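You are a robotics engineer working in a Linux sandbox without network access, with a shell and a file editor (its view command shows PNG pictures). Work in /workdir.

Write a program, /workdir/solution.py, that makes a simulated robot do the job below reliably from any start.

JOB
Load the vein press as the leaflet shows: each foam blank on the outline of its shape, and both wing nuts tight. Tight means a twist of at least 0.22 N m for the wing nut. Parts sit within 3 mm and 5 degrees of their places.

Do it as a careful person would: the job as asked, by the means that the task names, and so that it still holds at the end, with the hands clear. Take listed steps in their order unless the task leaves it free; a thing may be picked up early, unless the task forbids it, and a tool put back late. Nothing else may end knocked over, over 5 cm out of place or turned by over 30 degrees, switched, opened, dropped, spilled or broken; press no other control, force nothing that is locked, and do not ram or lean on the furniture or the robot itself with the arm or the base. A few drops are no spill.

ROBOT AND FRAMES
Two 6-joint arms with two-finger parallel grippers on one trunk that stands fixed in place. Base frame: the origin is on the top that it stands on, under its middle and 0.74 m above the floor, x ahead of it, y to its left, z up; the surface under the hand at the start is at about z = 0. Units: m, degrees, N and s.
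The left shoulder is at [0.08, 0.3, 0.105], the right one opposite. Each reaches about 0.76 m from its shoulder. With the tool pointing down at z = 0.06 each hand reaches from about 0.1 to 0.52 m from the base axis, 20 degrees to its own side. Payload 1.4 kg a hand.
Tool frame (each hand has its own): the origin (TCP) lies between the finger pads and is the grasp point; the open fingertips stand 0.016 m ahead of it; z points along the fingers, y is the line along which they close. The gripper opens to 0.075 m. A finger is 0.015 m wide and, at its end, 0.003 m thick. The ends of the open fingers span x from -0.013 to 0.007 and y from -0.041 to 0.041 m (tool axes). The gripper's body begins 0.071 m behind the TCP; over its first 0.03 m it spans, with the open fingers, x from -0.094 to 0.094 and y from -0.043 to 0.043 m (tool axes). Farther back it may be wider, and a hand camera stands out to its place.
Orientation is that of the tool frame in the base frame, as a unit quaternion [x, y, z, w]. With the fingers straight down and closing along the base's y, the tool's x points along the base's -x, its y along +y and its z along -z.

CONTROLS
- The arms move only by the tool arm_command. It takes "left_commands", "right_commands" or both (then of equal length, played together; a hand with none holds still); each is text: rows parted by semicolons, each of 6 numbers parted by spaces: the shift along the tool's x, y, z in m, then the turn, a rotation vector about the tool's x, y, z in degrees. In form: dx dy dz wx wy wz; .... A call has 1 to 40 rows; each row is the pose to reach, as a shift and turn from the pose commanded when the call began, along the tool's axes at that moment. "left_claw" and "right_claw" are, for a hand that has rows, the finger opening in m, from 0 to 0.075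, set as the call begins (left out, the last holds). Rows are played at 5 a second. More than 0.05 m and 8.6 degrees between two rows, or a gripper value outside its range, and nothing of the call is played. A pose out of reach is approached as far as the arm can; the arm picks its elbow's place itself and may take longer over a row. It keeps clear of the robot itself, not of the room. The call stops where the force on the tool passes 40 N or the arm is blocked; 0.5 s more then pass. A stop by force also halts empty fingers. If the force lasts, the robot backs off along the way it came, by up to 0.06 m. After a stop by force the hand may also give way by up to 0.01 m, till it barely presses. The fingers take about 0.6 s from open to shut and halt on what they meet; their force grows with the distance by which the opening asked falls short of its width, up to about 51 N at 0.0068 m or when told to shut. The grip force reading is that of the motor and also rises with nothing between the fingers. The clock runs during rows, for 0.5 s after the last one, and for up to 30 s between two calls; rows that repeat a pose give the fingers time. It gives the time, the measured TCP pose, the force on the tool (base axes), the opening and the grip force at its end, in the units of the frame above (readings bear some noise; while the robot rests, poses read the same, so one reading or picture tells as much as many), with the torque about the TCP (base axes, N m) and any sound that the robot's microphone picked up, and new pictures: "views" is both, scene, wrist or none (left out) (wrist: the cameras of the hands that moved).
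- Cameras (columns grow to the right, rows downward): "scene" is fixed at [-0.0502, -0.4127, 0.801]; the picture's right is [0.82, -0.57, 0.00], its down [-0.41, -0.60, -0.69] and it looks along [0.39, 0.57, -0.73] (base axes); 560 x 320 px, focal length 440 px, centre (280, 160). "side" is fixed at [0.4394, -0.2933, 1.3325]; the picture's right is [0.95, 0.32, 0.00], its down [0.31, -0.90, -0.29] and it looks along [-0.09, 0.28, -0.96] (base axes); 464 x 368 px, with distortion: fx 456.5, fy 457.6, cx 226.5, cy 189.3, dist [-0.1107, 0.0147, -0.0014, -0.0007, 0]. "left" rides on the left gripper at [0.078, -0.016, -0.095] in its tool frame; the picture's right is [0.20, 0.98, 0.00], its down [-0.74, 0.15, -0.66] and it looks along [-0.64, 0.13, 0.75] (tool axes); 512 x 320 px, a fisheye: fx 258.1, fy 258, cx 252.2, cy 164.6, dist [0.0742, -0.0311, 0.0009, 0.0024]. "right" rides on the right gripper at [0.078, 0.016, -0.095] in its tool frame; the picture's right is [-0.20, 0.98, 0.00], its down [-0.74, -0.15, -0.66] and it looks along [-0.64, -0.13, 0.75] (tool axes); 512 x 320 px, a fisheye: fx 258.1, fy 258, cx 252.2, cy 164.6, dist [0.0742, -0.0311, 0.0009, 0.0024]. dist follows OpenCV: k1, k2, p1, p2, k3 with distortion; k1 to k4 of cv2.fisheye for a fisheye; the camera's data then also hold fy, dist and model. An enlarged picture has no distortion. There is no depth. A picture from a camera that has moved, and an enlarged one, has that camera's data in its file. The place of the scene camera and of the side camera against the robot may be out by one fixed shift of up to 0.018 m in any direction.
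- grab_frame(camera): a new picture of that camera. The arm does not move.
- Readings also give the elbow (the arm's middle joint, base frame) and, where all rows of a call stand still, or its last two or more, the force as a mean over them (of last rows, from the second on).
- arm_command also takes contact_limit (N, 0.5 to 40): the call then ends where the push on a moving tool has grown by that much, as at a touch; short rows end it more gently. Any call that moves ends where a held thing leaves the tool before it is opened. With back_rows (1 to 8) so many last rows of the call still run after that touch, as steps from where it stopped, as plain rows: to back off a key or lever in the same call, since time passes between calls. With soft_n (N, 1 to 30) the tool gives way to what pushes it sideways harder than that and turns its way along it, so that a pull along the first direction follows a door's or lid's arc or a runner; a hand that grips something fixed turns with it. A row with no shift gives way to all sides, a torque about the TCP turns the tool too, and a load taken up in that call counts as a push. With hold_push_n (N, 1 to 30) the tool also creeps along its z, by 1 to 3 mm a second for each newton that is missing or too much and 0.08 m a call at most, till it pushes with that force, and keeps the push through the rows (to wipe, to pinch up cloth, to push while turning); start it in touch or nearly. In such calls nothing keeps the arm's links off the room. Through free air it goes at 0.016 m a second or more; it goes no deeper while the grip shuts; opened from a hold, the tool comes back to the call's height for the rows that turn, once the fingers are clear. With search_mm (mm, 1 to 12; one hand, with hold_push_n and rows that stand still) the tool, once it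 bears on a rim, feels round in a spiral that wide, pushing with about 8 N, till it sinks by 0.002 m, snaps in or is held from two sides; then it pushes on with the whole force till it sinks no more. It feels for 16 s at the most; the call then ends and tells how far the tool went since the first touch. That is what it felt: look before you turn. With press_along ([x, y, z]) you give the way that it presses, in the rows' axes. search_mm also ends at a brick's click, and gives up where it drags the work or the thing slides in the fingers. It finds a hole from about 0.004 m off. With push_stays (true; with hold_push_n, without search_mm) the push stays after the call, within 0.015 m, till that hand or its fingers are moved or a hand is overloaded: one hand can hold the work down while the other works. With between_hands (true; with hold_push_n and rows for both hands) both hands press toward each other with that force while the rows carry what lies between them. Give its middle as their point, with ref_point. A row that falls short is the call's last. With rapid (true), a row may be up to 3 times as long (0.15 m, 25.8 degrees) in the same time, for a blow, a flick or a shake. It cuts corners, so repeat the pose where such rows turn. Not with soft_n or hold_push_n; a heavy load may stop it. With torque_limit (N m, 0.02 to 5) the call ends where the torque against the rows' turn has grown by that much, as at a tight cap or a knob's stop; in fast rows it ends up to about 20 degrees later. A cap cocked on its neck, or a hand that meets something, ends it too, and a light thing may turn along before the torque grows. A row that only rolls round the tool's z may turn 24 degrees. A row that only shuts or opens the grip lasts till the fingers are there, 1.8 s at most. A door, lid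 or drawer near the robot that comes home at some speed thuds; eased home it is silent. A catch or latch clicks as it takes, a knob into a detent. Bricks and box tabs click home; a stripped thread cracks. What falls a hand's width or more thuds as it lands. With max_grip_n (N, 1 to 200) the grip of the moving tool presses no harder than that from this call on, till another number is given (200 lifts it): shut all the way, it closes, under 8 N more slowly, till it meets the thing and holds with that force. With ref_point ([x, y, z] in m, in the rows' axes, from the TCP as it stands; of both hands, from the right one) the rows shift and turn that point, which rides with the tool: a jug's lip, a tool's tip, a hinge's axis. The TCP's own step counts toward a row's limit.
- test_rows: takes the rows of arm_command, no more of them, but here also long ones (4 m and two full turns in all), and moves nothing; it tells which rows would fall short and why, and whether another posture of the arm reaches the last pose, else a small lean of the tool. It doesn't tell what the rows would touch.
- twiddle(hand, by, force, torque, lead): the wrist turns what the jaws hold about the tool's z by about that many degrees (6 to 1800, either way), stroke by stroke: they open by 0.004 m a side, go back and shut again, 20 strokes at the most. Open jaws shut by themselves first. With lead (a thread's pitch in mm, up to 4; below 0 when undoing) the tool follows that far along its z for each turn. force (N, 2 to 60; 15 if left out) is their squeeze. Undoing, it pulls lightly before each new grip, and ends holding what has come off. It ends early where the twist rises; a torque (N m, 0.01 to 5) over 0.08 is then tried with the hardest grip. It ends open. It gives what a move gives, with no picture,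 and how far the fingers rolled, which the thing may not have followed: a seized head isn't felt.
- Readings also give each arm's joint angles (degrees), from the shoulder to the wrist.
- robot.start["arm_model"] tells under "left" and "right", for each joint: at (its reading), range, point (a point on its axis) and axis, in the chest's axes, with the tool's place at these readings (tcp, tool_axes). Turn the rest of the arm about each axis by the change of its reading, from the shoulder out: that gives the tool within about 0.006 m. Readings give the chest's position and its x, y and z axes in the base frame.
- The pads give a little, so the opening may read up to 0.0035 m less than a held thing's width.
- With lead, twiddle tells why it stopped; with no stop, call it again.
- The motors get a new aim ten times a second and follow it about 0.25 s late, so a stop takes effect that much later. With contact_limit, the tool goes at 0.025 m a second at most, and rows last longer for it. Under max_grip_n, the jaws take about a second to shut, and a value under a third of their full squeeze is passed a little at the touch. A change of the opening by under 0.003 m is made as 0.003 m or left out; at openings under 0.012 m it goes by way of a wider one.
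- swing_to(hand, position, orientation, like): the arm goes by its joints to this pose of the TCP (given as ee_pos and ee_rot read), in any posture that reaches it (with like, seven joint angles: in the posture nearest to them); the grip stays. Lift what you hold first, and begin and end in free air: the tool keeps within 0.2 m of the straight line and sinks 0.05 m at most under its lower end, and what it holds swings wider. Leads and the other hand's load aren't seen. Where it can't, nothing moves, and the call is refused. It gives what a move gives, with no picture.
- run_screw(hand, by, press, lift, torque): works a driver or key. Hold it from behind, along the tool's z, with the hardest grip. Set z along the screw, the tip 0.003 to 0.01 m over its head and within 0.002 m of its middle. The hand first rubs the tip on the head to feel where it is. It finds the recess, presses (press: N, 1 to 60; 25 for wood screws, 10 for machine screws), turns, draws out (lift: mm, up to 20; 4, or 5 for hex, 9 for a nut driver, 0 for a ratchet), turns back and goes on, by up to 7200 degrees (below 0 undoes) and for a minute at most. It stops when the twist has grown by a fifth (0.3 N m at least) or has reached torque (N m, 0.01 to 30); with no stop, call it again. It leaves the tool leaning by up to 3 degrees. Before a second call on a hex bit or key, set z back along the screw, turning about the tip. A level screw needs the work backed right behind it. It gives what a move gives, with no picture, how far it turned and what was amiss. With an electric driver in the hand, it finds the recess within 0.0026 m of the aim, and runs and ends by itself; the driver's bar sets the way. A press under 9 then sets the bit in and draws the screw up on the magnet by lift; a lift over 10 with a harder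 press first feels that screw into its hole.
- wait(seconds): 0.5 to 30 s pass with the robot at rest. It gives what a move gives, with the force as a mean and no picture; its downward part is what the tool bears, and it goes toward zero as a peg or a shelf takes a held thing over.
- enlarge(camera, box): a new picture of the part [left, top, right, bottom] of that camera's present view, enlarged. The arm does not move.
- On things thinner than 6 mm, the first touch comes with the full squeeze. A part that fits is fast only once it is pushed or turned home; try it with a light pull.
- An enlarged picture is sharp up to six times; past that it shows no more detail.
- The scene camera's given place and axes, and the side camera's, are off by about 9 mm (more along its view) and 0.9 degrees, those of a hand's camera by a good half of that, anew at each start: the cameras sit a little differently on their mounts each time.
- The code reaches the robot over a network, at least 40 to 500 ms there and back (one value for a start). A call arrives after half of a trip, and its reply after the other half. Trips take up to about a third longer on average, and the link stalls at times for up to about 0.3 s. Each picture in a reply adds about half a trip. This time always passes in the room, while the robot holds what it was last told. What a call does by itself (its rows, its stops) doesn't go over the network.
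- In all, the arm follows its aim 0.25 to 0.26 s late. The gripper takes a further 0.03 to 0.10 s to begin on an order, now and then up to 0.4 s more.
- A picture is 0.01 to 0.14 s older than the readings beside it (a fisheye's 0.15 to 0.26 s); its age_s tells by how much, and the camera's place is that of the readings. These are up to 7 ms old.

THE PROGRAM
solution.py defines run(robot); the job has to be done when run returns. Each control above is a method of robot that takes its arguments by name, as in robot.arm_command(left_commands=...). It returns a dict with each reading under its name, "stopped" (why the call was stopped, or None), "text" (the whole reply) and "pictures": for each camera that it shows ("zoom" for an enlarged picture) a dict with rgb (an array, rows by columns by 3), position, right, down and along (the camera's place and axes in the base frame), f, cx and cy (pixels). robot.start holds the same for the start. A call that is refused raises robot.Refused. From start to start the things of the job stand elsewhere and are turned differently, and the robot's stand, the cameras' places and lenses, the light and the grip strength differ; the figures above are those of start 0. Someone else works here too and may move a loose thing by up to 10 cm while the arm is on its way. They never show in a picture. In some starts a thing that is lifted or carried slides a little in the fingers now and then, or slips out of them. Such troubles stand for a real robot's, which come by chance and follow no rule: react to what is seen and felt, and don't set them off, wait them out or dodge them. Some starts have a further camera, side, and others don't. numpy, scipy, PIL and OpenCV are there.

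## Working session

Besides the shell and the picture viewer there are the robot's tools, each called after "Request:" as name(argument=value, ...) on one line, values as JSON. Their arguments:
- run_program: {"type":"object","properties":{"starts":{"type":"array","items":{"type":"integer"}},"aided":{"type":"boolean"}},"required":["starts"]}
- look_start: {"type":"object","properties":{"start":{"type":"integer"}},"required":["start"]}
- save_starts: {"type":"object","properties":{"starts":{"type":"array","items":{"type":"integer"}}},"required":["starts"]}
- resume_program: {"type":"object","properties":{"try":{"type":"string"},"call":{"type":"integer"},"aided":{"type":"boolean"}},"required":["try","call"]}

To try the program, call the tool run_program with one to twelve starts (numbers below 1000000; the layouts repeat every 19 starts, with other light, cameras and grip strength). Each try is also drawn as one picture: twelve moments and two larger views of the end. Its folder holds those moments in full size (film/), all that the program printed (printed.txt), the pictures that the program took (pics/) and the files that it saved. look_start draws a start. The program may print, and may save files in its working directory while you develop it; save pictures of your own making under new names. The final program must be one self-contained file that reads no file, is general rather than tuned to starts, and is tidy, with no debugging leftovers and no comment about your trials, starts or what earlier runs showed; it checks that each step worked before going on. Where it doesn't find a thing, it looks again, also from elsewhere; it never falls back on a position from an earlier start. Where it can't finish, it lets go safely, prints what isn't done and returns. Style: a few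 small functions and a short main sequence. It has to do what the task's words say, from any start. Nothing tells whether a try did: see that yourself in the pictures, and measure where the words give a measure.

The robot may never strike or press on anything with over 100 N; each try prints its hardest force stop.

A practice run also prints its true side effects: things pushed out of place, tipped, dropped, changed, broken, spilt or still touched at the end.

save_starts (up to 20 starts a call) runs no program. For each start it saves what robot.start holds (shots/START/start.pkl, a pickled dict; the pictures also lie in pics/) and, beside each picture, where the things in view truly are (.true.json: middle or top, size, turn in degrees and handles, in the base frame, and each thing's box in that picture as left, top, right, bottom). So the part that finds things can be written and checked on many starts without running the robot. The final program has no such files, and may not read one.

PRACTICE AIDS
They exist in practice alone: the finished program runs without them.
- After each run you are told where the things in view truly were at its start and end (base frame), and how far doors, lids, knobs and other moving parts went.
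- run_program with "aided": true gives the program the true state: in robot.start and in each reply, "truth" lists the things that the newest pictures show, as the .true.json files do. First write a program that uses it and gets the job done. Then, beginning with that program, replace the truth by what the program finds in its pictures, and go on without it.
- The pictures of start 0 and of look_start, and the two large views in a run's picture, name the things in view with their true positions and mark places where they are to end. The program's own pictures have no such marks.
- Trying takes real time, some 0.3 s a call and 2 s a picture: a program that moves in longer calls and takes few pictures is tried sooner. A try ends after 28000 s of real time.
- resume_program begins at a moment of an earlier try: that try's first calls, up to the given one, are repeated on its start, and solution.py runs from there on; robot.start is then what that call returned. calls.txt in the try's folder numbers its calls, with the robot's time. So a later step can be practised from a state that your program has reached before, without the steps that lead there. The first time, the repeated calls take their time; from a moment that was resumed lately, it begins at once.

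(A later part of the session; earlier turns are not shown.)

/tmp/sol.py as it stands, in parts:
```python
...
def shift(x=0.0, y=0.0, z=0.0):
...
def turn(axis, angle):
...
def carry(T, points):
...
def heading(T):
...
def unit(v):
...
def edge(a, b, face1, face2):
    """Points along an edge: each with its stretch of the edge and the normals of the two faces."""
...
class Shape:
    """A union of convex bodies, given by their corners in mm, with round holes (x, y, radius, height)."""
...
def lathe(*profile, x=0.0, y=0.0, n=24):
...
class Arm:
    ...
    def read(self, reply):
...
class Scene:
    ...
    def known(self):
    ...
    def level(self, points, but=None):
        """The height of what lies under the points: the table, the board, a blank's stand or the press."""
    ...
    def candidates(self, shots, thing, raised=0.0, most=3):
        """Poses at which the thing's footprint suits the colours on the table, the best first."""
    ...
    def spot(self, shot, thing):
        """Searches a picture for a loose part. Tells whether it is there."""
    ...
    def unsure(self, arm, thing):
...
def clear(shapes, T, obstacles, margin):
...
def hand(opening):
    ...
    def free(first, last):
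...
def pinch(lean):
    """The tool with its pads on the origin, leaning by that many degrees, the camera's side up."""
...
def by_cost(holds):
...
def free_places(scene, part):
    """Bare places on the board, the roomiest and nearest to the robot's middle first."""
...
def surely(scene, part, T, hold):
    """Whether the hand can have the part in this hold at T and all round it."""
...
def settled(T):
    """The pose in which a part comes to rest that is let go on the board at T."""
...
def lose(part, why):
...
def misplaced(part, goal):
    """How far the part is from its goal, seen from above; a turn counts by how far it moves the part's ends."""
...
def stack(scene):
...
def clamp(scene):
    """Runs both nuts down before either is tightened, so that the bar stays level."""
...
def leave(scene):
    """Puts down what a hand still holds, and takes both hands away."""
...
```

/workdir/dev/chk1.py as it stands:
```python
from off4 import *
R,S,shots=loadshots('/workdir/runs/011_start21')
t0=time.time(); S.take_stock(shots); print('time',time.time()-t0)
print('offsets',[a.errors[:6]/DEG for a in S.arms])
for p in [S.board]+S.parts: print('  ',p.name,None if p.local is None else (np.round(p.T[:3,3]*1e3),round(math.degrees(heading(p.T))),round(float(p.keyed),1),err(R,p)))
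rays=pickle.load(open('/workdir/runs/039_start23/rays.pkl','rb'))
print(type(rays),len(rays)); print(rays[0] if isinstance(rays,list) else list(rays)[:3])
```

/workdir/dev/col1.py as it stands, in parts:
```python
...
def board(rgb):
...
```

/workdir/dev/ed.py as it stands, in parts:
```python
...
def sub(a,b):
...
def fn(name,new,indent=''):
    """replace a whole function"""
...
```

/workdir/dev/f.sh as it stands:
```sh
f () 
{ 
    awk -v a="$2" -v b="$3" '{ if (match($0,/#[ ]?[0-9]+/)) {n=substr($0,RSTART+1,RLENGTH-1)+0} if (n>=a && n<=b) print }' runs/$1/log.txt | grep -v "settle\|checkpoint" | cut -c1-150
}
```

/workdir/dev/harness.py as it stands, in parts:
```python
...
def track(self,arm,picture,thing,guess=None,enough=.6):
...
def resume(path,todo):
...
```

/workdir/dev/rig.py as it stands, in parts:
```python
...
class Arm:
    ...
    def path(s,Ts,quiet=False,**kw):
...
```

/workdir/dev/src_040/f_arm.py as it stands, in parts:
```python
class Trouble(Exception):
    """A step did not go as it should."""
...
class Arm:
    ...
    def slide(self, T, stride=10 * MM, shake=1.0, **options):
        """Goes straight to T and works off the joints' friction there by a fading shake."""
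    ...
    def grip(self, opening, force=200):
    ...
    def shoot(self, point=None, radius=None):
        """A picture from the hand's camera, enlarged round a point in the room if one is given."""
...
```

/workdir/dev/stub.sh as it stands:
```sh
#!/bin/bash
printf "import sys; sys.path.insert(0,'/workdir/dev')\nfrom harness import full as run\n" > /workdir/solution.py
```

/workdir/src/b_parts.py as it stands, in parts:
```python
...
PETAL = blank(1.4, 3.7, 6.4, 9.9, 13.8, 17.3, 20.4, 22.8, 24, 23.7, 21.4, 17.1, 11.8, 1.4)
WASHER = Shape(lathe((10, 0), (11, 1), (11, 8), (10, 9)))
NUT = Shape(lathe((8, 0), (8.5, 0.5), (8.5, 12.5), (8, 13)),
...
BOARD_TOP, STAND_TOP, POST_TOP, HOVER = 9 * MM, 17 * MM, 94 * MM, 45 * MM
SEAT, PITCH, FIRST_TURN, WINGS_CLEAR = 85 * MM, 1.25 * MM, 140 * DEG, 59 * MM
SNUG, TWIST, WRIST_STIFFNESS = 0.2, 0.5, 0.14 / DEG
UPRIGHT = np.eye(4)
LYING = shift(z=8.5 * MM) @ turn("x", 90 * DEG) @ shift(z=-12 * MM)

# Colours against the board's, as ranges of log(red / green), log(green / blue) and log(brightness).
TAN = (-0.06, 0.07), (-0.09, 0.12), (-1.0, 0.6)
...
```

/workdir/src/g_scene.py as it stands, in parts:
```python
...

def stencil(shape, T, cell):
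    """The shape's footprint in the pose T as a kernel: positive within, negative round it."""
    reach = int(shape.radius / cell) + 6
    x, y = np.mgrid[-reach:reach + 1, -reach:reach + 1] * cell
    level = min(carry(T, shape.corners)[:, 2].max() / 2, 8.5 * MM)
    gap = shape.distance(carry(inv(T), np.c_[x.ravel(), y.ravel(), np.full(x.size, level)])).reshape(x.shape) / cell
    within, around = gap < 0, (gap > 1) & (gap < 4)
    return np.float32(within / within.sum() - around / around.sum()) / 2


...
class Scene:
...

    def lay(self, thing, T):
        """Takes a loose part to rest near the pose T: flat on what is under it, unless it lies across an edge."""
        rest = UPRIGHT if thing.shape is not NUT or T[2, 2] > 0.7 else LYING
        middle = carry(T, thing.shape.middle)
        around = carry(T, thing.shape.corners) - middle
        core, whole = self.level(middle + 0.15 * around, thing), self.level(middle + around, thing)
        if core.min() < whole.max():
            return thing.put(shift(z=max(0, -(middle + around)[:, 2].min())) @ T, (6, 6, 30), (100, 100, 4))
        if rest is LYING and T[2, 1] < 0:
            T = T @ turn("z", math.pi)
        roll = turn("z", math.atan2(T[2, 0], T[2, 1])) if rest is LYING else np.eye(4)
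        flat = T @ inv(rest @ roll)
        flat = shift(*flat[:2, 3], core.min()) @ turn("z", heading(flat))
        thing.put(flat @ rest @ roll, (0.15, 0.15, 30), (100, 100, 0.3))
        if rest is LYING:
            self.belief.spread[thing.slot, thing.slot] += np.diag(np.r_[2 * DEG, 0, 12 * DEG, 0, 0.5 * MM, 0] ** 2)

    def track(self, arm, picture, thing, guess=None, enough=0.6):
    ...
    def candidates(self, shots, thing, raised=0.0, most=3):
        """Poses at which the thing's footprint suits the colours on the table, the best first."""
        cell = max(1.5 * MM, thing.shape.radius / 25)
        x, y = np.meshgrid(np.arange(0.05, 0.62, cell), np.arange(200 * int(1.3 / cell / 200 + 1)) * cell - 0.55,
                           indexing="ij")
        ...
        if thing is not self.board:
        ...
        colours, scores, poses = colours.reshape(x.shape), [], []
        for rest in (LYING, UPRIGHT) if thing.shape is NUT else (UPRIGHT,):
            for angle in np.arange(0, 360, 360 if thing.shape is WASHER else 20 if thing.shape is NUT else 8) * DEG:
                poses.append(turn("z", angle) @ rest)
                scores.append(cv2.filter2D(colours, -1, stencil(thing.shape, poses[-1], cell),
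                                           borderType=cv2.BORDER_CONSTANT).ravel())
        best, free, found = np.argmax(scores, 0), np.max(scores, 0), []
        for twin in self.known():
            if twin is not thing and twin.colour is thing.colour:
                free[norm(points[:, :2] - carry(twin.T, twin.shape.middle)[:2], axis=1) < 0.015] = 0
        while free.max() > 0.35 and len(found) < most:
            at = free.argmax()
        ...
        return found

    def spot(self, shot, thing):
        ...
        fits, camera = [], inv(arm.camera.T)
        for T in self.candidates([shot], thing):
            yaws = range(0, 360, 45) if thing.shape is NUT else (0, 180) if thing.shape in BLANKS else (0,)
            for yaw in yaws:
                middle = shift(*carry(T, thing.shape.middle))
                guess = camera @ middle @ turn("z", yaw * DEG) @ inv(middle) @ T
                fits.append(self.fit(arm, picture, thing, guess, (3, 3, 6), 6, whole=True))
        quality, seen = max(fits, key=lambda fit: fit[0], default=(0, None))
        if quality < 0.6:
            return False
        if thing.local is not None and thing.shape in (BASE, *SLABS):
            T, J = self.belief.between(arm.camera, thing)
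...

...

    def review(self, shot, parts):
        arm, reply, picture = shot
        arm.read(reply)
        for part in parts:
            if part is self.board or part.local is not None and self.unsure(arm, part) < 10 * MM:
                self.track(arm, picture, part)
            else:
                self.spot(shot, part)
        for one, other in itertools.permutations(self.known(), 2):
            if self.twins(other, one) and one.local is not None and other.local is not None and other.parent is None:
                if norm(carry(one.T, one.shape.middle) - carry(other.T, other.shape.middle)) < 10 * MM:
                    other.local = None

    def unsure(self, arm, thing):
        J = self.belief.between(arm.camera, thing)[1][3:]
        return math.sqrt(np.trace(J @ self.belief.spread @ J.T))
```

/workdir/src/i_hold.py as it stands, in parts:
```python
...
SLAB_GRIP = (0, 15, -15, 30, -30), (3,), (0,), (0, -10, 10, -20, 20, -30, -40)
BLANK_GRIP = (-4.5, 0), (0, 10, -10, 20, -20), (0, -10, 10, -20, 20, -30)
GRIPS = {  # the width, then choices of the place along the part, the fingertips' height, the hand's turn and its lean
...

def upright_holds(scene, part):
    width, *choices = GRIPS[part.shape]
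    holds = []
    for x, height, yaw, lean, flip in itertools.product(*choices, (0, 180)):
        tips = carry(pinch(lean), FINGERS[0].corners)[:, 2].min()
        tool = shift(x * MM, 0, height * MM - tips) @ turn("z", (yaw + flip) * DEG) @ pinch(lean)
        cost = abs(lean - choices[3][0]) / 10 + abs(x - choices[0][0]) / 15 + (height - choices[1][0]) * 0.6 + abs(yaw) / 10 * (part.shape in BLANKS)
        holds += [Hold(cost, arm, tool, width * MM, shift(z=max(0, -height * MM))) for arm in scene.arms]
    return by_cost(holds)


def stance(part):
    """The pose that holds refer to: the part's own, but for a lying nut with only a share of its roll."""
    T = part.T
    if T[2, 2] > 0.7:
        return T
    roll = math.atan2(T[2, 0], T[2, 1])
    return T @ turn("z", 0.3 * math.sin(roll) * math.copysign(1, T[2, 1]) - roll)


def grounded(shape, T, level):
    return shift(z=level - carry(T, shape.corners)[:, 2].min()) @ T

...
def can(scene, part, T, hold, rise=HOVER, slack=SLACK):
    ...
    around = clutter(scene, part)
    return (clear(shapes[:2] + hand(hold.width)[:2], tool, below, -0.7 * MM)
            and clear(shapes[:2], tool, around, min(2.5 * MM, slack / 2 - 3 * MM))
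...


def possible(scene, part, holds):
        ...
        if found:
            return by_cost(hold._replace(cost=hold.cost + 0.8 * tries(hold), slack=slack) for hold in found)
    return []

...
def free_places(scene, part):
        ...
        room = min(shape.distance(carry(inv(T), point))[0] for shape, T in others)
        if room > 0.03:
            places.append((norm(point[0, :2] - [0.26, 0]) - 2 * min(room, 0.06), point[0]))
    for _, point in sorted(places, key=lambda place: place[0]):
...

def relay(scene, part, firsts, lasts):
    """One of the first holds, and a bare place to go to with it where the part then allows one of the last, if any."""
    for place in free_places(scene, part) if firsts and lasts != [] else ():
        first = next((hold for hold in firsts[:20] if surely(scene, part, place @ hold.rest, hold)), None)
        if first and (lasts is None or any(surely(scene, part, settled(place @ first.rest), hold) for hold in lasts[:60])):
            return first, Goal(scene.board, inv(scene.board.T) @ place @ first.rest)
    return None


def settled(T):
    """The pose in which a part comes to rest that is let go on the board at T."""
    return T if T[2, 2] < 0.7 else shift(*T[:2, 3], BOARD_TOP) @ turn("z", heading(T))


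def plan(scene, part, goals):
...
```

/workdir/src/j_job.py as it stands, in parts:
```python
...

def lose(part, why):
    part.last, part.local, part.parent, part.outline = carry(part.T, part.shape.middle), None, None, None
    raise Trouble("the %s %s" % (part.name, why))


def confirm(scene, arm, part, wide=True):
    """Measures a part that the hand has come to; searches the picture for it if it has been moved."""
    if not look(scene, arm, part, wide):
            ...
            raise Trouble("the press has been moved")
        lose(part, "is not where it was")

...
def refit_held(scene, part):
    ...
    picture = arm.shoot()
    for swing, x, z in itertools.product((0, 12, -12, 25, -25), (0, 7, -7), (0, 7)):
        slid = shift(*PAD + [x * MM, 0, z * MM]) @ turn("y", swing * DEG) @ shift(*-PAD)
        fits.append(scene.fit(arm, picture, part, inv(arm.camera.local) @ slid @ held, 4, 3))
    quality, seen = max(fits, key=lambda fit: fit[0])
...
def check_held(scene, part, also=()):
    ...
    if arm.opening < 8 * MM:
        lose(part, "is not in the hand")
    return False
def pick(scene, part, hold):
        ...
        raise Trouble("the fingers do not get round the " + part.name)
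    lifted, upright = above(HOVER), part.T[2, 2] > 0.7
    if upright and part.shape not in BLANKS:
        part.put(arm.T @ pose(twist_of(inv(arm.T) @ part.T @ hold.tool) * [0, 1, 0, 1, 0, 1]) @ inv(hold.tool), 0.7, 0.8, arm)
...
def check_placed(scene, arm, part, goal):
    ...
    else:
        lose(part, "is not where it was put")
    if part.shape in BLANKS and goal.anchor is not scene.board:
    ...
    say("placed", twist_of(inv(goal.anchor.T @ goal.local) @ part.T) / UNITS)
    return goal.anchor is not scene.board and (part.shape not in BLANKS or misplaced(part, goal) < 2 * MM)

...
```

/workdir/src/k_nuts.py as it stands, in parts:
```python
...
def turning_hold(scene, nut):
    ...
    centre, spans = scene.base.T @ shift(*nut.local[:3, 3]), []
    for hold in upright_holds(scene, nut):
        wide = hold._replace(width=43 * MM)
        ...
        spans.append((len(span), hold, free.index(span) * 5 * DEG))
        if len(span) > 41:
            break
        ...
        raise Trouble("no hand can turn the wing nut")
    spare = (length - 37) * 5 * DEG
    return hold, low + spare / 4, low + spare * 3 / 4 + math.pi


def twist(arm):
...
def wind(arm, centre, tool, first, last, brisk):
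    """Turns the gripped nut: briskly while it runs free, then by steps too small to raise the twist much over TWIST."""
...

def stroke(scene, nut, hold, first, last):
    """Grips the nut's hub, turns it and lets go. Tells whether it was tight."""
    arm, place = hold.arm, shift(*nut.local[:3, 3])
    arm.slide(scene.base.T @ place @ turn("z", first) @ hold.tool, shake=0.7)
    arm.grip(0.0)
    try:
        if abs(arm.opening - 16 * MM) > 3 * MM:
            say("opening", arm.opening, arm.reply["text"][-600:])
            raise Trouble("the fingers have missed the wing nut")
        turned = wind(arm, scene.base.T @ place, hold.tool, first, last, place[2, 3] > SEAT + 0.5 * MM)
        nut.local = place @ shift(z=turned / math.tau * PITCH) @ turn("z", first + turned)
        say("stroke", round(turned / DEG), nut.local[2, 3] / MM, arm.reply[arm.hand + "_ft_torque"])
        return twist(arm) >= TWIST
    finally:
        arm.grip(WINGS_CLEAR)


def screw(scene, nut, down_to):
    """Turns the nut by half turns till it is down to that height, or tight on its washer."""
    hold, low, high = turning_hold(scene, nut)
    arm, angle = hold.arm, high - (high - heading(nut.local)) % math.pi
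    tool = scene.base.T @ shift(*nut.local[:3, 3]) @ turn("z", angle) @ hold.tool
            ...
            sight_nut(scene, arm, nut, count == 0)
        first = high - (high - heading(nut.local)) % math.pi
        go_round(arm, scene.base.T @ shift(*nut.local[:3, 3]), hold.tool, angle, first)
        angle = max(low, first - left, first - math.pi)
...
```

View /tmp/v.png

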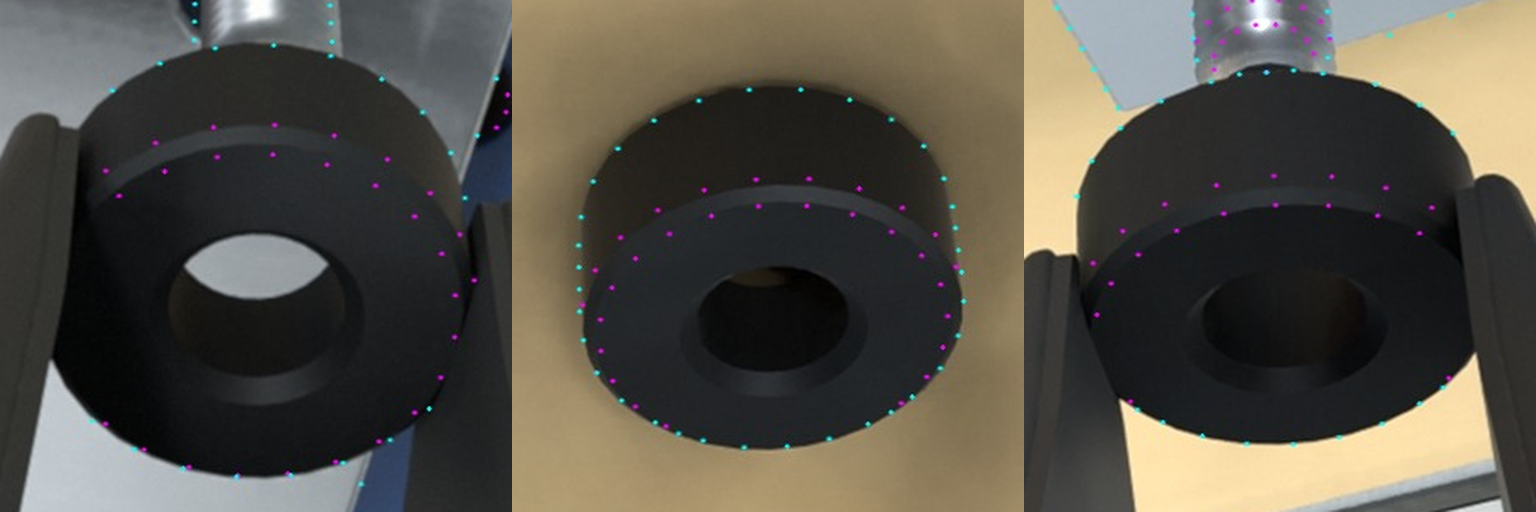

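```bash
cd /workdir/dev; cp -r ../src src_042; cat > t4.py <<'EOF'
from ed import *
sub("WASHER = Shape(lathe((10, 0), (11, 1), (11, 8), (10, 9)))","WASHER = Shape(lathe((10.4, 0), (11, 0.6), (11, 8.4), (10.4, 9)))")
sub('''LYING = shift(z=8.5 * MM) @ turn("x", 90 * DEG) @ shift(z=-12 * MM)
''','''LYING = shift(z=8.5 * MM) @ turn("x", 90 * DEG) @ shift(z=-12 * MM)
ON_WINGS = shift(z=7.6 * MM) @ turn("x", 120 * DEG) @ shift(z=-12 * MM)
''')
fn('lay','''
    def lay(self, thing, T):
        """Takes a loose part to rest near the pose T: flat on what is under it, unless it lies across an edge."""
        rest = min(rests(thing.shape), key=lambda rest: abs(rest[2, 2] - T[2, 2]))
        middle = carry(T, thing.shape.middle)
        around = carry(T, thing.shape.corners) - middle
        core, whole = self.level(middle + 0.15 * around, thing), self.level(middle + around, thing)
        if core.min() < whole.max():
            return thing.put(shift(z=max(0, -(middle + around)[:, 2].min())) @ T, (6, 6, 30), (100, 100, 4))
        if rest is not UPRIGHT:
            T = T @ turn("z", math.pi * (T[2, 1] < 0))
            rest = rest @ turn("z", math.atan2(T[2, 0], T[2, 1]))
        flat = T @ inv(rest)
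        thing.put(shift(*flat[:2, 3], core.min()) @ turn("z", heading(flat)) @ rest, (0.15, 0.15, 30), (100, 100, 0.3))
        if rest is not UPRIGHT:
            self.belief.spread[thing.slot, thing.slot] += np.diag(np.r_[2 * DEG, 0, 12 * DEG, 0, 0.5 * MM, 0] ** 2)
''','    ')
sub('''def stencil(shape, T, cell):''','''def rests(shape):
    """The ways in which a part can lie on the flat."""
    return (LYING, UPRIGHT, ON_WINGS) if shape is NUT else (UPRIGHT,)


def stencil(shape, T, cell):''')
sub('''        for rest in (LYING, UPRIGHT) if thing.shape is NUT else (UPRIGHT,):
            for angle in np.arange(0, 360, 360 if thing.shape is WASHER else 20 if thing.shape is NUT else 8) * DEG:
                poses.append(turn("z", angle) @ rest)
                scores.append(cv2.filter2D(colours, -1, stencil(thing.shape, poses[-1], cell),
                                           borderType=cv2.BORDER_CONSTANT).ravel())
''','''        for angle in np.arange(0, 360, 360 if thing.shape is WASHER else 20 if thing.shape is NUT else 8) * DEG:
            for rest in rests(thing.shape)[:2]:
                kernel = stencil(thing.shape, turn("z", angle) @ rest, cell)
                poses.append(turn("z", angle))
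                scores.append(cv2.filter2D(colours, -1, kernel, borderType=cv2.BORDER_CONSTANT).ravel())
''')
sub('"""Poses at which the thing\'s footprint suits the colours on the table, the best first."""','"""Places and headings at which the thing\'s footprint suits the colours on the table, the best first."""')
sub('''        for T in self.candidates([shot], thing):
            yaws = range(0, 360, 45) if thing.shape is NUT else (0, 180) if thing.shape in BLANKS else (0,)
            for yaw in yaws:
                middle = shift(*carry(T, thing.shape.middle))
                guess = camera @ middle @ turn("z", yaw * DEG) @ inv(middle) @ T
                fits.append(self.fit(arm, picture, thing, guess, (3, 3, 6), 6, whole=True))
''','''        yaws = range(0, 360, 45) if thing.shape is NUT else (0, 180) if thing.shape in BLANKS else (0,)
        for T, yaw, rest in itertools.product(self.candidates([shot], thing), yaws, rests(thing.shape)):
            fits.append(self.fit(arm, picture, thing, camera @ T @ turn("z", yaw * DEG) @ rest, (3, 3, 6), 6, whole=True))
''')
fn('stance','''
def stance(part):
    """The pose that holds refer to: the part's own, but a lying nut is taken as level, with a share of its roll."""
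    T = part.T
    if T[2, 2] > 0.7:
        return T
    roll = math.atan2(T[2, 0], T[2, 1])
    T = T @ turn("z", 0.3 * math.sin(roll) * math.copysign(1, T[2, 1]) - roll)
    pitch = 30 * DEG * math.copysign(T[2, 2] < -0.26, -T[2, 1])
    return T @ shift(*NUT.middle) @ turn("x", pitch) @ shift(*-NUT.middle)
''')
sub('''    return (clear(shapes[:2] + hand(hold.width)[:2], tool, below, -0.7 * MM)''','''    give = 0.7 * MM + (T[2, 2] < 0.7) * (MM + 35 * MM * abs(tool[2, 1]))
    return (clear(shapes[:2] + hand(hold.width)[:2], tool, below, -give)''')
sub("BLANK_GRIP = (-4.5, 0), (0, 10, -10, 20, -20), (0, -10, 10, -20, 20, -30)","BLANK_GRIP = (-4.5, 0), (0, 10, -10), (0, -10, 10, -20, 20, -30)")
fn('upright_holds','''
def upright_holds(scene, part):
    width, *choices = GRIPS[part.shape]
    holds = []
    for x, height, yaw, lean, flip in itertools.product(*choices, (0, 180)):
        if height == 0 and lean > 0:
            continue
        tips = carry(pinch(lean), FINGERS[0].corners)[:, 2].min()
        tool = shift(x * MM, 0, height * MM - tips) @ turn("z", (yaw + flip) * DEG) @ pinch(lean)
        cost = (abs(x - choices[0][0]) / 15 + (height - choices[1][0]) * 0.6 + abs(lean - choices[3][0]) / 10
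                + abs(yaw) / 5 * (part.shape in BLANKS))
        rest, slack = shift(z=max(0, -height * MM)), SLACK if height else 7 * MM
        holds += [Hold(cost, arm, tool, width * MM, rest, slack) for arm in scene.arms]
    return by_cost(holds)
''')
sub("return by_cost(hold._replace(cost=hold.cost + 0.8 * tries(hold), slack=slack) for hold in found)","return by_cost(hold._replace(cost=hold.cost + 0.8 * tries(hold), slack=min(slack, hold.slack)) for hold in found)")
fn('relay','''
def relay(scene, part, firsts, lasts):
    """One of the first holds, and a bare place to go to with it where the part then allows one of the last, if any."""
    if not firsts or lasts == []:
        return None
    lasts = lasts and [hold for hold in lasts if part.shape is NUT or not hold.rest[2, 3]]
    for count, places in zip((3, 12, 60), itertools.tee(free_places(scene, part), 3)):
        for place in places:
            if lasts is None or any(surely(scene, part, settled(place @ firsts[0].rest), hold) for hold in lasts[:count]):
                for hold in firsts[:min(count, 20)]:
                    if surely(scene, part, place @ hold.rest, hold):
                        return hold, Goal(scene.board, inv(scene.board.T) @ place @ hold.rest)
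    return None
''')
sub('''        if room > 0.03:
''','''        if room > 0.03 and norm(point[0, :2] - carry(part.T, part.shape.middle)[:2]) > 12 * MM:
''')
sub('''def lose(part, why):
    part.last, part.local, part.parent, part.outline = carry(part.T, part.shape.middle), None, None, None
    raise Trouble("the %s %s" % (part.name, why))
''','''def lose(scene, arm, part, why):
    """Gives up the part's pose, and searches a picture of the place where it was."""
    part.last, part.local, part.parent, part.outline = carry(part.T, part.shape.middle), None, None, None
    scene.spot((arm, arm.reply, arm.shoot(part.last, part.shape.radius + 25 * MM)), part)
    raise Trouble("the %s %s" % (part.name, why))
''')
sub('lose(part, "is not where it was")','lose(scene, arm, part, "is not where it was")')
sub('''        lose(part, "is not in the hand")''','''        lose(scene, arm, part, "is not in the hand")''')
sub('lose(part, "is not where it was put")','lose(scene, arm, part, "is not where it was put")')
sub('"""Measures a part that the hand has come to; searches the picture for it if it has been moved."""','"""Measures a part that the hand has come to. Raises Trouble if it has been moved."""')
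sub('''    for swing, x, z in itertools.product((0, 12, -12, 25, -25), (0, 7, -7), (0, 7)):
        slid = shift(*PAD + [x * MM, 0, z * MM]) @ turn("y", swing * DEG) @ shift(*-PAD)
''','''    swings = [turn("y", angle * DEG) for angle in (0, 12, -12, 25, -25)] + [turn("x", angle * DEG) for angle in (25, -25)]
    for swing, x, z in itertools.product(swings, (0, 7, -7), (0, 7)):
        slid = shift(*PAD + [x * MM, 0, z * MM]) @ swing @ shift(*-PAD)
''')
sub('''    lifted, upright = above(HOVER), part.T[2, 2] > 0.7
''','''    if part.shape in BLANKS and not hold.rest[2, 3]:
        arm.slide(above(-8 * MM), shake=0)
    lifted, upright = above(HOVER), part.T[2, 2] > 0.7
''')
sub("misplaced(part, goal) < 2 * MM)","misplaced(part, goal) < 1.8 * MM)")
sub('''        if len(span) > 41:''','''        if len(span) > 44:''')
sub('''    spare = (length - 37) * 5 * DEG
    return hold, low + spare / 4, low + spare * 3 / 4 + math.pi
''','''    spare = max(length - 41, 0) / 4
    return hold, low + spare * 5 * DEG, low + (length - 1 - spare) * 5 * DEG
''')
fn('stroke','''
def stroke(scene, nut, hold, first, last):
    """Grips the nut's hub, turns it and lets go. Tells whether it was tight."""
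    arm, place = hold.arm, shift(*nut.local[:3, 3])
    arm.slide(scene.base.T @ place @ turn("z", first) @ hold.tool, shake=0.7)
    arm.grip(0.0)
    try:
        if abs(arm.opening - 16 * MM) > 3 * MM:
            say("opening", arm.opening, arm.reply["text"][-600:])
            raise Trouble("the fingers have missed the wing nut")
        turned = wind(arm, scene.base.T @ place, hold.tool, first, last, place[2, 3] > SEAT + 0.5 * MM)
        nut.local = nut.local @ shift(z=turned / math.tau * PITCH) @ turn("z", turned)
        say("stroke", round(turned / DEG), nut.local[2, 3] / MM, arm.reply[arm.hand + "_ft_torque"])
        return twist(arm) >= TWIST
    finally:
        arm.grip(WINGS_CLEAR)
''')
sub('''def screw(scene, nut, down_to):''','''def grip_angle(nut, high):
    """The highest angle at which the fingers get at the nut's hub, between its wings."""
    return min(high, high + ASKEW - (high + ASKEW - heading(nut.local)) % math.pi)


def screw(scene, nut, down_to):''')
sub("arm, angle = hold.arm, high - (high - heading(nut.local)) % math.pi","arm, angle = hold.arm, grip_angle(nut, high)")
sub("        first = high - (high - heading(nut.local)) % math.pi\n","        first = grip_angle(nut, high)\n")
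sub("SEAT, PITCH, FIRST_TURN, WINGS_CLEAR = 85 * MM, 1.25 * MM, 140 * DEG, 59 * MM","SEAT, PITCH, FIRST_TURN, ASKEW, WINGS_CLEAR = 85 * MM, 1.25 * MM, 140 * DEG, 22 * DEG, 59 * MM")
EOF
python3 t4.py; sed -n '/^def screw/,/^def sight_nut/p' ../src/k_nuts.py; grep -n "def shoot" -A14 ../src/f_arm.py | head -3
```

```text
def screw(scene, nut, down_to):
    """Turns the nut by half turns till it is down to that height, or tight on its washer."""
    hold, low, high = turning_hold(scene, nut)
    arm, angle = hold.arm, grip_angle(nut, high)
    tool = scene.base.T @ shift(*nut.local[:3, 3]) @ turn("z", angle) @ hold.tool
    rise = next(z for z in (0.04, 0.03, 0.02, 0.01, 0) if z == 0 or arm.joints_for(shift(z=z) @ tool) is not None)
    travel(scene, arm, shift(z=rise) @ tool, WINGS_CLEAR)
    for count in range(24):
        left = (nut.local[2, 3] - down_to) / PITCH * math.tau
        if left < 20 * DEG:
            return
        if count % 2 == 0 or nut.local[2, 3] < SEAT + 0.5 * MM:
            sight_nut(scene, arm, nut, count == 0)
        first = grip_angle(nut, high)
        go_round(arm, scene.base.T @ shift(*nut.local[:3, 3]), hold.tool, angle, first)
        angle = max(low, first - left, first - math.pi)
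        if stroke(scene, nut, hold, first, angle):
            if nut.local[2, 3] < SEAT + 1.5 * MM:
                return
            raise Trouble("the wing nut is stuck above its washer")
    raise Trouble("the wing nut does not get tight")


def sight_nut(scene, arm, nut, wide):
161:    def shoot(self, point=None, radius=None):
162-        """A picture from the hand's camera, enlarged round a point in the room if one is given."""
163-        if point is None:
```

```bash
cd /workdir/dev; (python3 plans.py 0 1 2 3 4 5 6 7 8 9 > /tmp/p0.txt 2>&1 &) ; timeout 550 python3 plans.py 10 11 12 13 14 15 16 17 18 > /tmp/p1.txt 2>&1; sleep 25; cat /tmp/p0.txt /tmp/p1.txt; python3 chk1.py | head -14; grep checkpoint ../runs/042_start32/log.txt | head -14 | tail -4;  grep checkpoint ../runs/042_start22/log.txt | tail -1
```

```text
0 teal:l1 leaf:l3 crea:l0 peta:l1 blue:l0 clam:l0 wash:l2 wash:l0 wing:r1>l2>l0 wing:l0>l2>l0 8s
1 teal:l1 leaf:l3 crea:l0 peta:l1 blue:l2 clam:l0 wash:r2 wash:l0 wing:r2>l0 wing:l2>l0 7s
2 teal:l1 leaf:l0 crea:l0 peta:l0 blue:l0 clam:l0 wash:l0 wash:l2 wing:r2>l0 wing:r0>r2>l0 4s
3 teal:l1 leaf:l2 crea:l0 peta:l2 blue:l0 clam:l0 wash:l0 wash:l0 wing:r3>l0 wing:l2>l0 20s
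4 teal:l1 leaf:l0 crea:l0 peta:l0 blue:l0 clam:l0 wash:l2 wash:l2 wing:r2>l0 wing:l0>r2>l0 4s
5 teal:l1 leaf:l3 crea:l0 peta:l1 blue:l0 clam:l0 wash:l0 wash:r2 wing:r0>l2>l0 wing:r2>l0 7s
6 teal:l1 leaf:l0 crea:l0 peta:l0 blue:l0 clam:l0 wash:l0 wash:l0 wing:l2>l0 wing:l1>r2>l0 5s
7 teal:l1 leaf:l0 crea:l0 peta:l0 blue:l1 clam:l0 wash:l0 wash:l0 wing:r0s9>l0 wing:l4>l0 17s
10 teal:l1 leaf:l3 crea:l0 peta:l1 blue:l2 clam:l0 wash:l2 wash:r2 wing:l2>l0 wing:l2>l0 6s
11 teal:l1 leaf:l3 crea:l0 peta:l1 blue:l2 clam:l0 wash:l0 wash:l0 wing:r0>l2>l0 wing:l2>l0 7s
12 teal:l1 leaf:l0 crea:l0 peta:l0 blue:l0 clam:l0 wash:l0 wash:l0 wing:l4>l0 wing:l2>l0 4s
13 teal:l1 leaf:r2 crea:l1 peta:r1 blue:l1 clam:l2 wash:r0 wash:l0 wing:r2>l0 wing:r0>l2>r0 5s
14 teal:l1 leaf:l3 crea:l0 peta:l1 blue:l0 clam:l0 wash:l0 wash:l2 wing:r2>l0 wing:l0>l2>l0 8s
15 teal:l1 leaf:l0 crea:l0 peta:l0 blue:l0 clam:l0 wash:l0 wash:l2 wing:l0>r2>l0 wing:r4>l0 6s
16 teal:l1 leaf:l0 crea:l0 peta:l0 blue:l0 clam:l0 wash:l0 wash:l2 wing:r2>l0 wing:r2>l0 5s
17 teal:l1 leaf:l3 crea:l0 peta:l1 blue:l0 clam:l0 wash:r2 wash:l0 wing:r2>l0 wing:r1>l2>l0 7s
18 teal:l1 leaf:l1>l3s7 crea:l0 peta:l1>l3s7 blue:l0 clam:l0 wash:l0 wash:l3 wing:r2>l0 wing:l2>l0 4s
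time 19.41513752937317
offsets [array([ 0.2, -0.1, -0.7, -2.7, -0. ,  2.9]), array([-0.8,  1.1, -1.7,  0.1,  1.7, -2.6])]
   board (array([363., 193.,   0.]), 89, 0.0, array([13.2, -7.1, -4.5, -0.7]))
   press base (array([344., 193.,   9.]), -91, 1.7, array([-0.,  0.,  0.,  0.]))
   teal mould (array([382., 392.,   9.]), 82, 1.2, array([ 0.1,  1.5, -0.1,  0.4]))
   blue mould None
   cream mould (array([466., 407.,   9.]), -91, 1.2, array([-0.7,  1.3,  0. ,  0.1]))
   clamp bar (array([468., 191.,   9.]), 90, 0.0, array([-1.1,  0.3,  0.1,  0.2]))
   leaf blank (array([376.,  22.,  17.]), -91, 0.0, array([-1.4,  0.2, -0.3, -0.1]))
   petal blank (array([287.,  23.,  17.]), -91, 0.0, array([-0.3,  0.3, -0.5, -0.3]))
   washer (array([462.,  77.,   9.]), 6, 0.0, array([ -0.4,   0.2,  -0.4, -24.1]))
   washer (array([461., -25.,   9.]), 1, 0.0, array([ -0.3,  -0.6,  -0.3, -88.5]))
   wing nut (array([ 215., -125.,   17.]), 101, 0.0, array([-2.7, -1.4, -0.9, -0.2]))
   wing nut (array([ 213., -131.,    5.]), 103, 0.0, array([ -4.5,  -7.5, -12.9,   1.6]))
== checkpoint wing9 call 492 t 947.5
== checkpoint down0 call 572 t 1204.9
== checkpoint trouble575 call 575 t 1208.4
== checkpoint trouble589 call 589 t 1227.1
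== checkpoint washer8 call 554 t 1069.3
```

```bash
cd /workdir/dev; tail -2 /tmp/p0.txt; cat > t5.py <<'EOF'
from ed import *
sub('''        for twin in self.known():
            if twin is not thing and twin.colour is thing.colour:
                free[norm(points[:, :2] - carry(twin.T, twin.shape.middle)[:2], axis=1) < 0.015] = 0
''','')
sub('''        quality, seen = max(fits, key=lambda fit: fit[0], default=(0, None))
        if quality < 0.6:
            return False
        if thing.local''','''        quality, seen = max((fit for fit in fits if not self.doubled(arm, thing, fit[1])), key=lambda fit: fit[0], default=(0, None))
        if quality < 0.6:
            return False
        if thing.local''')
fn('review','''
    def review(self, shot, parts):
        arm, reply, picture = shot
        arm.read(reply)
        for part in parts:
            if part is not self.board and (part.local is None or self.unsure(arm, part) > 10 * MM):
                self.spot(shot, part)
            elif self.track(arm, picture, part) and self.doubled(arm, part, inv(arm.camera.T) @ part.T):
                part.local = None

    def doubled(self, arm, thing, T):
        """Whether what shows at T from the camera is rather another part of the same kind."""
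        sight = unit(carry(T, thing.shape.middle))
        return any(norm(np.cross(sight, carry(inv(arm.camera.T) @ twin.T, twin.shape.middle))) < 14 * MM
                   for twin in self.known() if twin is not thing and twin.colour is thing.colour)
''','    ')
EOF
python3 t5.py; python3 chk1.py | head -14 | tail -5
```

```text
8 teal:l1 leaf:l0 crea:l0 peta:l0 blue:l2 clam:l0 wash:l0 wash:l0 wing:r0>r2>l0 wing:l0>l2>l0 6s
9 teal:l1 leaf:l3 crea:l0 peta:l1 blue:l3 clam:l0 wash:l0 wash:r2 wing:r2>l0 wing:r0>l2>l0 8s
   petal blank (array([287.,  24.,  17.]), -91, 0.0, array([-0.2,  0.4, -0.5, -0.3]))
   washer (array([463.,  77.,   9.]), 6, 0.0, array([ -0.3,   0.4,  -0.4, -24.1]))
   washer (array([462., -24.,   9.]), 1, 0.0, array([ -0.1,  -0.5,  -0.3, -88.5]))
   wing nut (array([ 215., -125.,   17.]), 101, 0.0, array([-2.5, -1.3, -0.9, -0.2]))
   wing nut (array([ 350., -140.,    9.]), 91, 0.0, array([-1.1, -0.3,  1.1, -0.3]))
```

```bash
cd /workdir; cat >> dev/harness.py <<'EOF'
def finish(scene):
    """the rest of the job, from whatever is on the press"""
    real=bring
    def skip(scene,part,goals):
        if part.parent is not scene.base: real(scene,part,goals)
    globals()['bring']=skip
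    try:
        stack(scene); clamp(scene); print('done')
    except Trouble as e: print('Not done',e)
    leave(scene)
EOF
cat > dev/res.sh <<'EOF'
#!/bin/bash
# usage: res.sh RUN CHECKPOINT
printf "import sys; sys.path.insert(0,'/workdir/dev')\nfrom harness import *\nrun=resume('/workdir/runs/$1/$2.pkl',finish)\n" > /workdir/solution.py
grep "checkpoint $2 " /workdir/runs/$1/log.txt
EOF
chmod +x dev/res.sh; dev/res.sh 042_start32 down0
```

```text
== checkpoint down0 call 572 t 1204.9
```

Request:
resume_program(try="042_start32", call=572, aided=true)

```text
start 32: the program ran to its end; ended at 1956 s after 412 calls; force stops 0; side effects: none; picture: runs/044_start32/film.png
truly, at the start (base frame, m): press base middle [0.33, 0.0, 0.056], turned -90.0 degrees; teal mould middle [0.355, 0.215, 0.016], turned -90.0 degrees; foam leaf blank middle [0.363, -0.171, 0.019], turned -90.0 degrees; cream mould middle [0.45, 0.215, 0.016], turned -90.0 degrees; foam petal blank middle [0.275, -0.17, 0.019], turned -90.0 degrees; blue mould middle [0.19, 0.108, 0.015], turned 3.0 degrees; clamp bar middle [0.455, 0.0, 0.016], turned -90.0 degrees; thick washer middle [0.467, -0.124, 0.014], turned -145.0 degrees; thick washer middle [0.41, 0.053, 0.014], turned 169.0 degrees; wing nut middle [0.283, -0.302, 0.018], turned 86.0 degrees; wing nut middle [0.201, -0.148, 0.018], turned -42.0 degrees; red plug middle [0.376, -0.509, 0.007], turned -90.0 degrees; red lead middle [0.267, -0.545, 0.003]; red plug middle [0.376, -0.581, 0.007], turned -90.0 degrees; press work board middle [0.35, 0.0, 0.009], turned -90.0 degrees; vein press leaflet middle [0.613, -0.003, 0.133], turned -91.0 degrees
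truly, at the end (base frame, m): press base middle [0.329, 0.0, 0.056], turned -91.0 degrees; teal mould middle [0.33, 0.001, 0.03], turned -91.0 degrees; foam leaf blank middle [0.327, 0.002, 0.038], turned -91.0 degrees; cream mould middle [0.329, 0.0, 0.046], turned -91.0 degrees; foam petal blank middle [0.33, 0.0, 0.055], turned -91.0 degrees; blue mould middle [0.33, 0.001, 0.063], turned -91.0 degrees; clamp bar middle [0.33, 0.001, 0.077], turned -91.0 degrees; thick washer middle [0.329, -0.07, 0.089], turned 133.0 degrees; thick washer middle [0.331, 0.071, 0.089], turned -151.0 degrees; wing nut middle [0.33, 0.07, 0.105], turned 20.0 degrees; wing nut middle [0.328, -0.07, 0.105], turned -120.0 degrees; red lead middle [0.267, -0.545, 0.003]; red plug middle [0.376, -0.509, 0.007], turned -90.0 degrees; red plug middle [0.376, -0.581, 0.007], turned -90.0 degrees; white plug middle [0.376, -0.658, 0.007], turned -90.0 degrees; press work board middle [0.35, 0.0, 0.009], turned -90.0 degrees
done
```

```bash
cd /workdir; . dev/f.sh; f 044_start32 572 720 | grep -v "board q\|press base q" | sed 's/moved \[[^]]*\]//;s/  */ /g' | cut -c1-120 | head -50; grep stroke runs/044_start32/log.txt | tail -9 | cut -c1-70; dev/res.sh 042_start22 washer8
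```

```text
 #576 r wide wing nut q0.28 err [31.5 9.4 8.2 16. ]
 #577 r zoom wing nut q0.11 err [31.5 9.4 8.2 16. ]
 #578 r zoom wing nut q0.94 err [13.5 5.8 0.2 2.4]
TROUBLE the wing nut is not where it was
 #582 r zoom wing nut q0.83 err [-0.5 1.3 -1.3 0.5]
 #586 r zoom wing nut q0.99 err [-0.2 0.7 -1.1 0.5]
plan wing nut left 0.0 [ -15.7 119.3 -119.3 -1.7 16.5 6.5] board
 #589 l wide wing nut q0.98 err [-1. -2.7 -1.3 0.4]
 #590 l zoom wing nut q0.97 err [-5.1 -0.5 -0.4 0.5]
 #592 l zoom wing nut q0.95 err [-5.3 -0.3 -0. 0.5]
gripped 0.0127 20.1 [ 0.2 -0.1 -0.1 -1.4 -0.2 -1.8]
 #600 l zoom wing nut q0.21 err [-3.9 -0.4 -0.4 -0.7]
 #602 l zoom wing nut q0.95 err [-4.7 -0.3 1.7 0.3]
 #606 l zoom wing nut q0.93 err [-1.2 -0.1 1.8 -0.6]
 #608 l zoom wing nut q0.92 err [-2.1 -0.9 1.9 -0.4]
 #616 l zoom wing nut q0.98 err [-1.9 -0.1 1.7 -0.3]
placed [ 0. 0.1 -0.1 0.2 1.6 -1.8]
plan wing nut left 1.5 [ 90.7 90.7 -52.4 -0. 7.4 23.5] board
 #619 l zoom wing nut q0.99 err [-0. 0.1 -0.1 -0.2]
 #621 l zoom wing nut q0.99 err [-0. 0. 0.3 -0.3]
gripped 0.0417 14.6 [-0.4 0.5 -0. 2.1 0.6 -3.4]
 #628 l zoom wing nut q0.97 err [ 0.5 -1. 2.1 -0.9]
 #633 l zoom wing nut q0.90 err [ 0.2 -1. -0.2 0.8]
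 #635 l zoom wing nut q0.90 err [ 0.4 -1.6 -0.2 0.7]
 #642 l zoom wing nut q0.87 err [ 0. -1.2 -0.1 0.5]
placed [-8.4 -2. -0.1 1.7 1.9 -1. ]
plan wing nut right 0.0 [ 0. 165. 0. -1.7 0. 20.3] press base
 #646 r zoom wing nut q0.82 err [-0. 0.3 -0.5 0. ]
 #648 r zoom wing nut q0.84 err [-0.1 0.3 -0.4 0.1]
gripped 0.0158 57.0 [ 0.2 0.1 0.1 0.4 -0.4 -0.6]
 #654 r zoom wing nut q0.77 err [0. 0.3 0.5 0.3]
 #660 r zoom wing nut q0.80 err [ 1. 0.1 -0.1 -0.3]
 #665 r zoom wing nut q0.78 err [ 1.3 0.3 0.5 -0.3]
 #672 REPORT wing nut believed [ 70.4 -0.8 108.7 -170. 0.3] true [ 70. -2. 109. -170. 0.]
 #674 REPORT wing nut believed [ 69.9 0.8 104.1 -170.2 0.5] true [ 70. 0. 104. -170. 0.]
pull 0.3560830714378904 [-0.8 -0. -1.4]
 #680 r zoom wing nut q0.85 err [ 0.3 -0. 0. 0.2]
placed [ 0.2 0.2 -137.8 -0.2 -0.5 -0.2]
 #685 r zoom wing nut q0.74 err [ 0.6 -0.3 -0.1 0.3]
stroke -179 91.36281944914988 [-0.01, -0.08, 0.09]
stroke -179 90.74163357259754 [0.09, 0.04, 0.08]
 #698 r zoom wing nut q0.93 err [ 0.5 -0.5 -0.2 0. ]
stroke -179 90.23993993190027 [-0.07, 0.1, 0.08]
stroke -179 89.61831271864764 [0.27, -0.02, 0.08]
 #711 r zoom wing nut q0.94 err [ 0.6 -0.5 0.6 0.8]
stroke -179 89.07477597386652 [-0.02, 0.08, 0.11]
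MOVED #720 wing nut [330. -70. 113.] -> [330. -70. 109.] -23.0 0
stroke -179 88.45333719545047 [0.21, -0.09, 0.02]
stroke -179 86.62848156918623 [0.29, -0.15, 0.06]
stroke -179 86.00698836294754 [0.13, -0.15, 0.05]
stroke -145 85.43900551873523 [0.06, 0.01, 0.08]
stroke -87 84.96181018485478 [-0.16, 0.15, 0.08]
stroke -179 84.5175112922839 [0.09, -0.13, 0.16]
stroke -88 84.40504863373108 [-0.04, 0.07, 0.58]
stroke -145 84.96384299169749 [0.04, 0.23, 0.27]
stroke -64 85.61176548966733 [-0.1, -0.05, 0.56]
stroke -19 84.23037763873984 [0.1, -0.03, 0.51]
== checkpoint washer8 call 554 t 1069.3
```

Request:
resume_program(try="042_start22", call=554, aided=true)

```text
start 22: the program ran to its end; ended at 2640 s after 697 calls; force stops 0; side effects: none; picture: runs/045_start22/film.png
truly, at the start (base frame, m): press base middle [0.287, 0.142, 0.056], turned 96.0 degrees; teal mould middle [0.305, 0.365, 0.016], turned -90.0 degrees; foam leaf blank middle [0.313, -0.021, 0.019], turned -90.0 degrees; cream mould middle [0.4, 0.365, 0.016], turned -90.0 degrees; foam petal blank middle [0.225, -0.02, 0.019], turned -90.0 degrees; blue mould middle [0.21, 0.414, 0.016], turned -74.0 degrees; clamp bar middle [0.405, 0.15, 0.016], turned -90.0 degrees; thick washer middle [0.38, -0.027, 0.014], turned -10.0 degrees; thick washer middle [0.364, 0.035, 0.014], turned -16.0 degrees; wing nut middle [0.139, -0.014, 0.008], turned 13.0 degrees; wing nut middle [0.313, -0.132, 0.018], turned 171.0 degrees; red plug middle [0.326, -0.359, 0.007], turned -90.0 degrees; press work board middle [0.3, 0.15, 0.009], turned -90.0 degrees; vein press leaflet middle [0.563, 0.119, 0.133], turned -90.0 degrees; red plug middle [0.326, -0.431, 0.007], turned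 -90.0 degrees; red lead middle [0.217, -0.395, 0.003]
truly, at the end (base frame, m): press base middle [0.288, 0.142, 0.056], turned 95.0 degrees; teal mould middle [0.287, 0.143, 0.03], turned 95.0 degrees; foam leaf blank middle [0.287, 0.143, 0.038], turned 95.0 degrees; cream mould middle [0.287, 0.142, 0.047], turned 95.0 degrees; foam petal blank middle [0.287, 0.141, 0.055], turned 94.0 degrees; blue mould middle [0.288, 0.143, 0.063], turned 95.0 degrees; clamp bar middle [0.288, 0.143, 0.077], turned -85.0 degrees; thick washer middle [0.281, 0.212, 0.088], turned 77.0 degrees; thick washer middle [0.293, 0.073, 0.089], turned -176.0 degrees; wing nut middle [0.281, 0.212, 0.105], turned -85.0 degrees; wing nut middle [0.294, 0.073, 0.106], turned 109.0 degrees; red lead middle [0.217, -0.395, 0.003]; red plug middle [0.326, -0.359, 0.007], turned -90.0 degrees; red plug middle [0.326, -0.431, 0.007], turned -90.0 degrees; white plug middle [0.326, -0.508, 0.007], turned -90.0 degrees; press work board middle [0.3, 0.15, 0.009], turned -90.0 degrees
done
```

```bash
cd /workdir; cat > dev/s.sh <<'EOF'
#!/bin/bash
/workdir/dev/sum.sh $1 | sed 's/<#[0-9]* wing nut [^>]*113.\] -> [^>]*>//g; s/<#[0-9]* wing nut [^>]*109.\] -> [^>]*>//g; s/<#[0-9]* foam [a-z]* blank [^>]*[45][39].\] -> [^>]*>//g; s/arm_command stopped in row [0-9]* ([a-z]* hand): //g; s/; the commanded.*$//; s/{[0-9]* the torque grew[^}]*}//g; s/stopped in row [0-9]* ([a-z]* hand): //; s/{\([0-9]*\) the held thing[^}]*}/{\1 left}/g; s/The press is loaded and both wing nuts are tight/OK/' | grep -v '^ *$' | cut -c1-500
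EOF
chmod +x dev/s.sh; dev/s.sh 045; dev/stub.sh
```

```text
=== 045_start22 done
 wing:r> wing:l  wing:r>
  !!(698) the fingers do not get round the wing nut
 wing:r>
  !!(723) the fingers do not get round the wing nut
 wing:r>
  !!(748) the fingers do not get round the wing nut
 wing:l>
  !!(770) the fingers do not get round the wing nut
 <#779 wing nut [139. -14. 8.] -> [129. -11. 8.] -23.0 90> wing:r>
  !!(795) the fingers do not get round the wing nut
 wing:l>
  !!(822) the fingers do not get round the wing nut
 wing:l>
  !!(848) the fingers do not get round the wing nut
 wing:r> wing:l> wing:l 
  !!(1023) the wing nut does not show on its post
  tight@84.0(0.69) tight@84.5(0.55) tight@84.5(0.61)
END calls 1251 t 2640.2 real 1206
```

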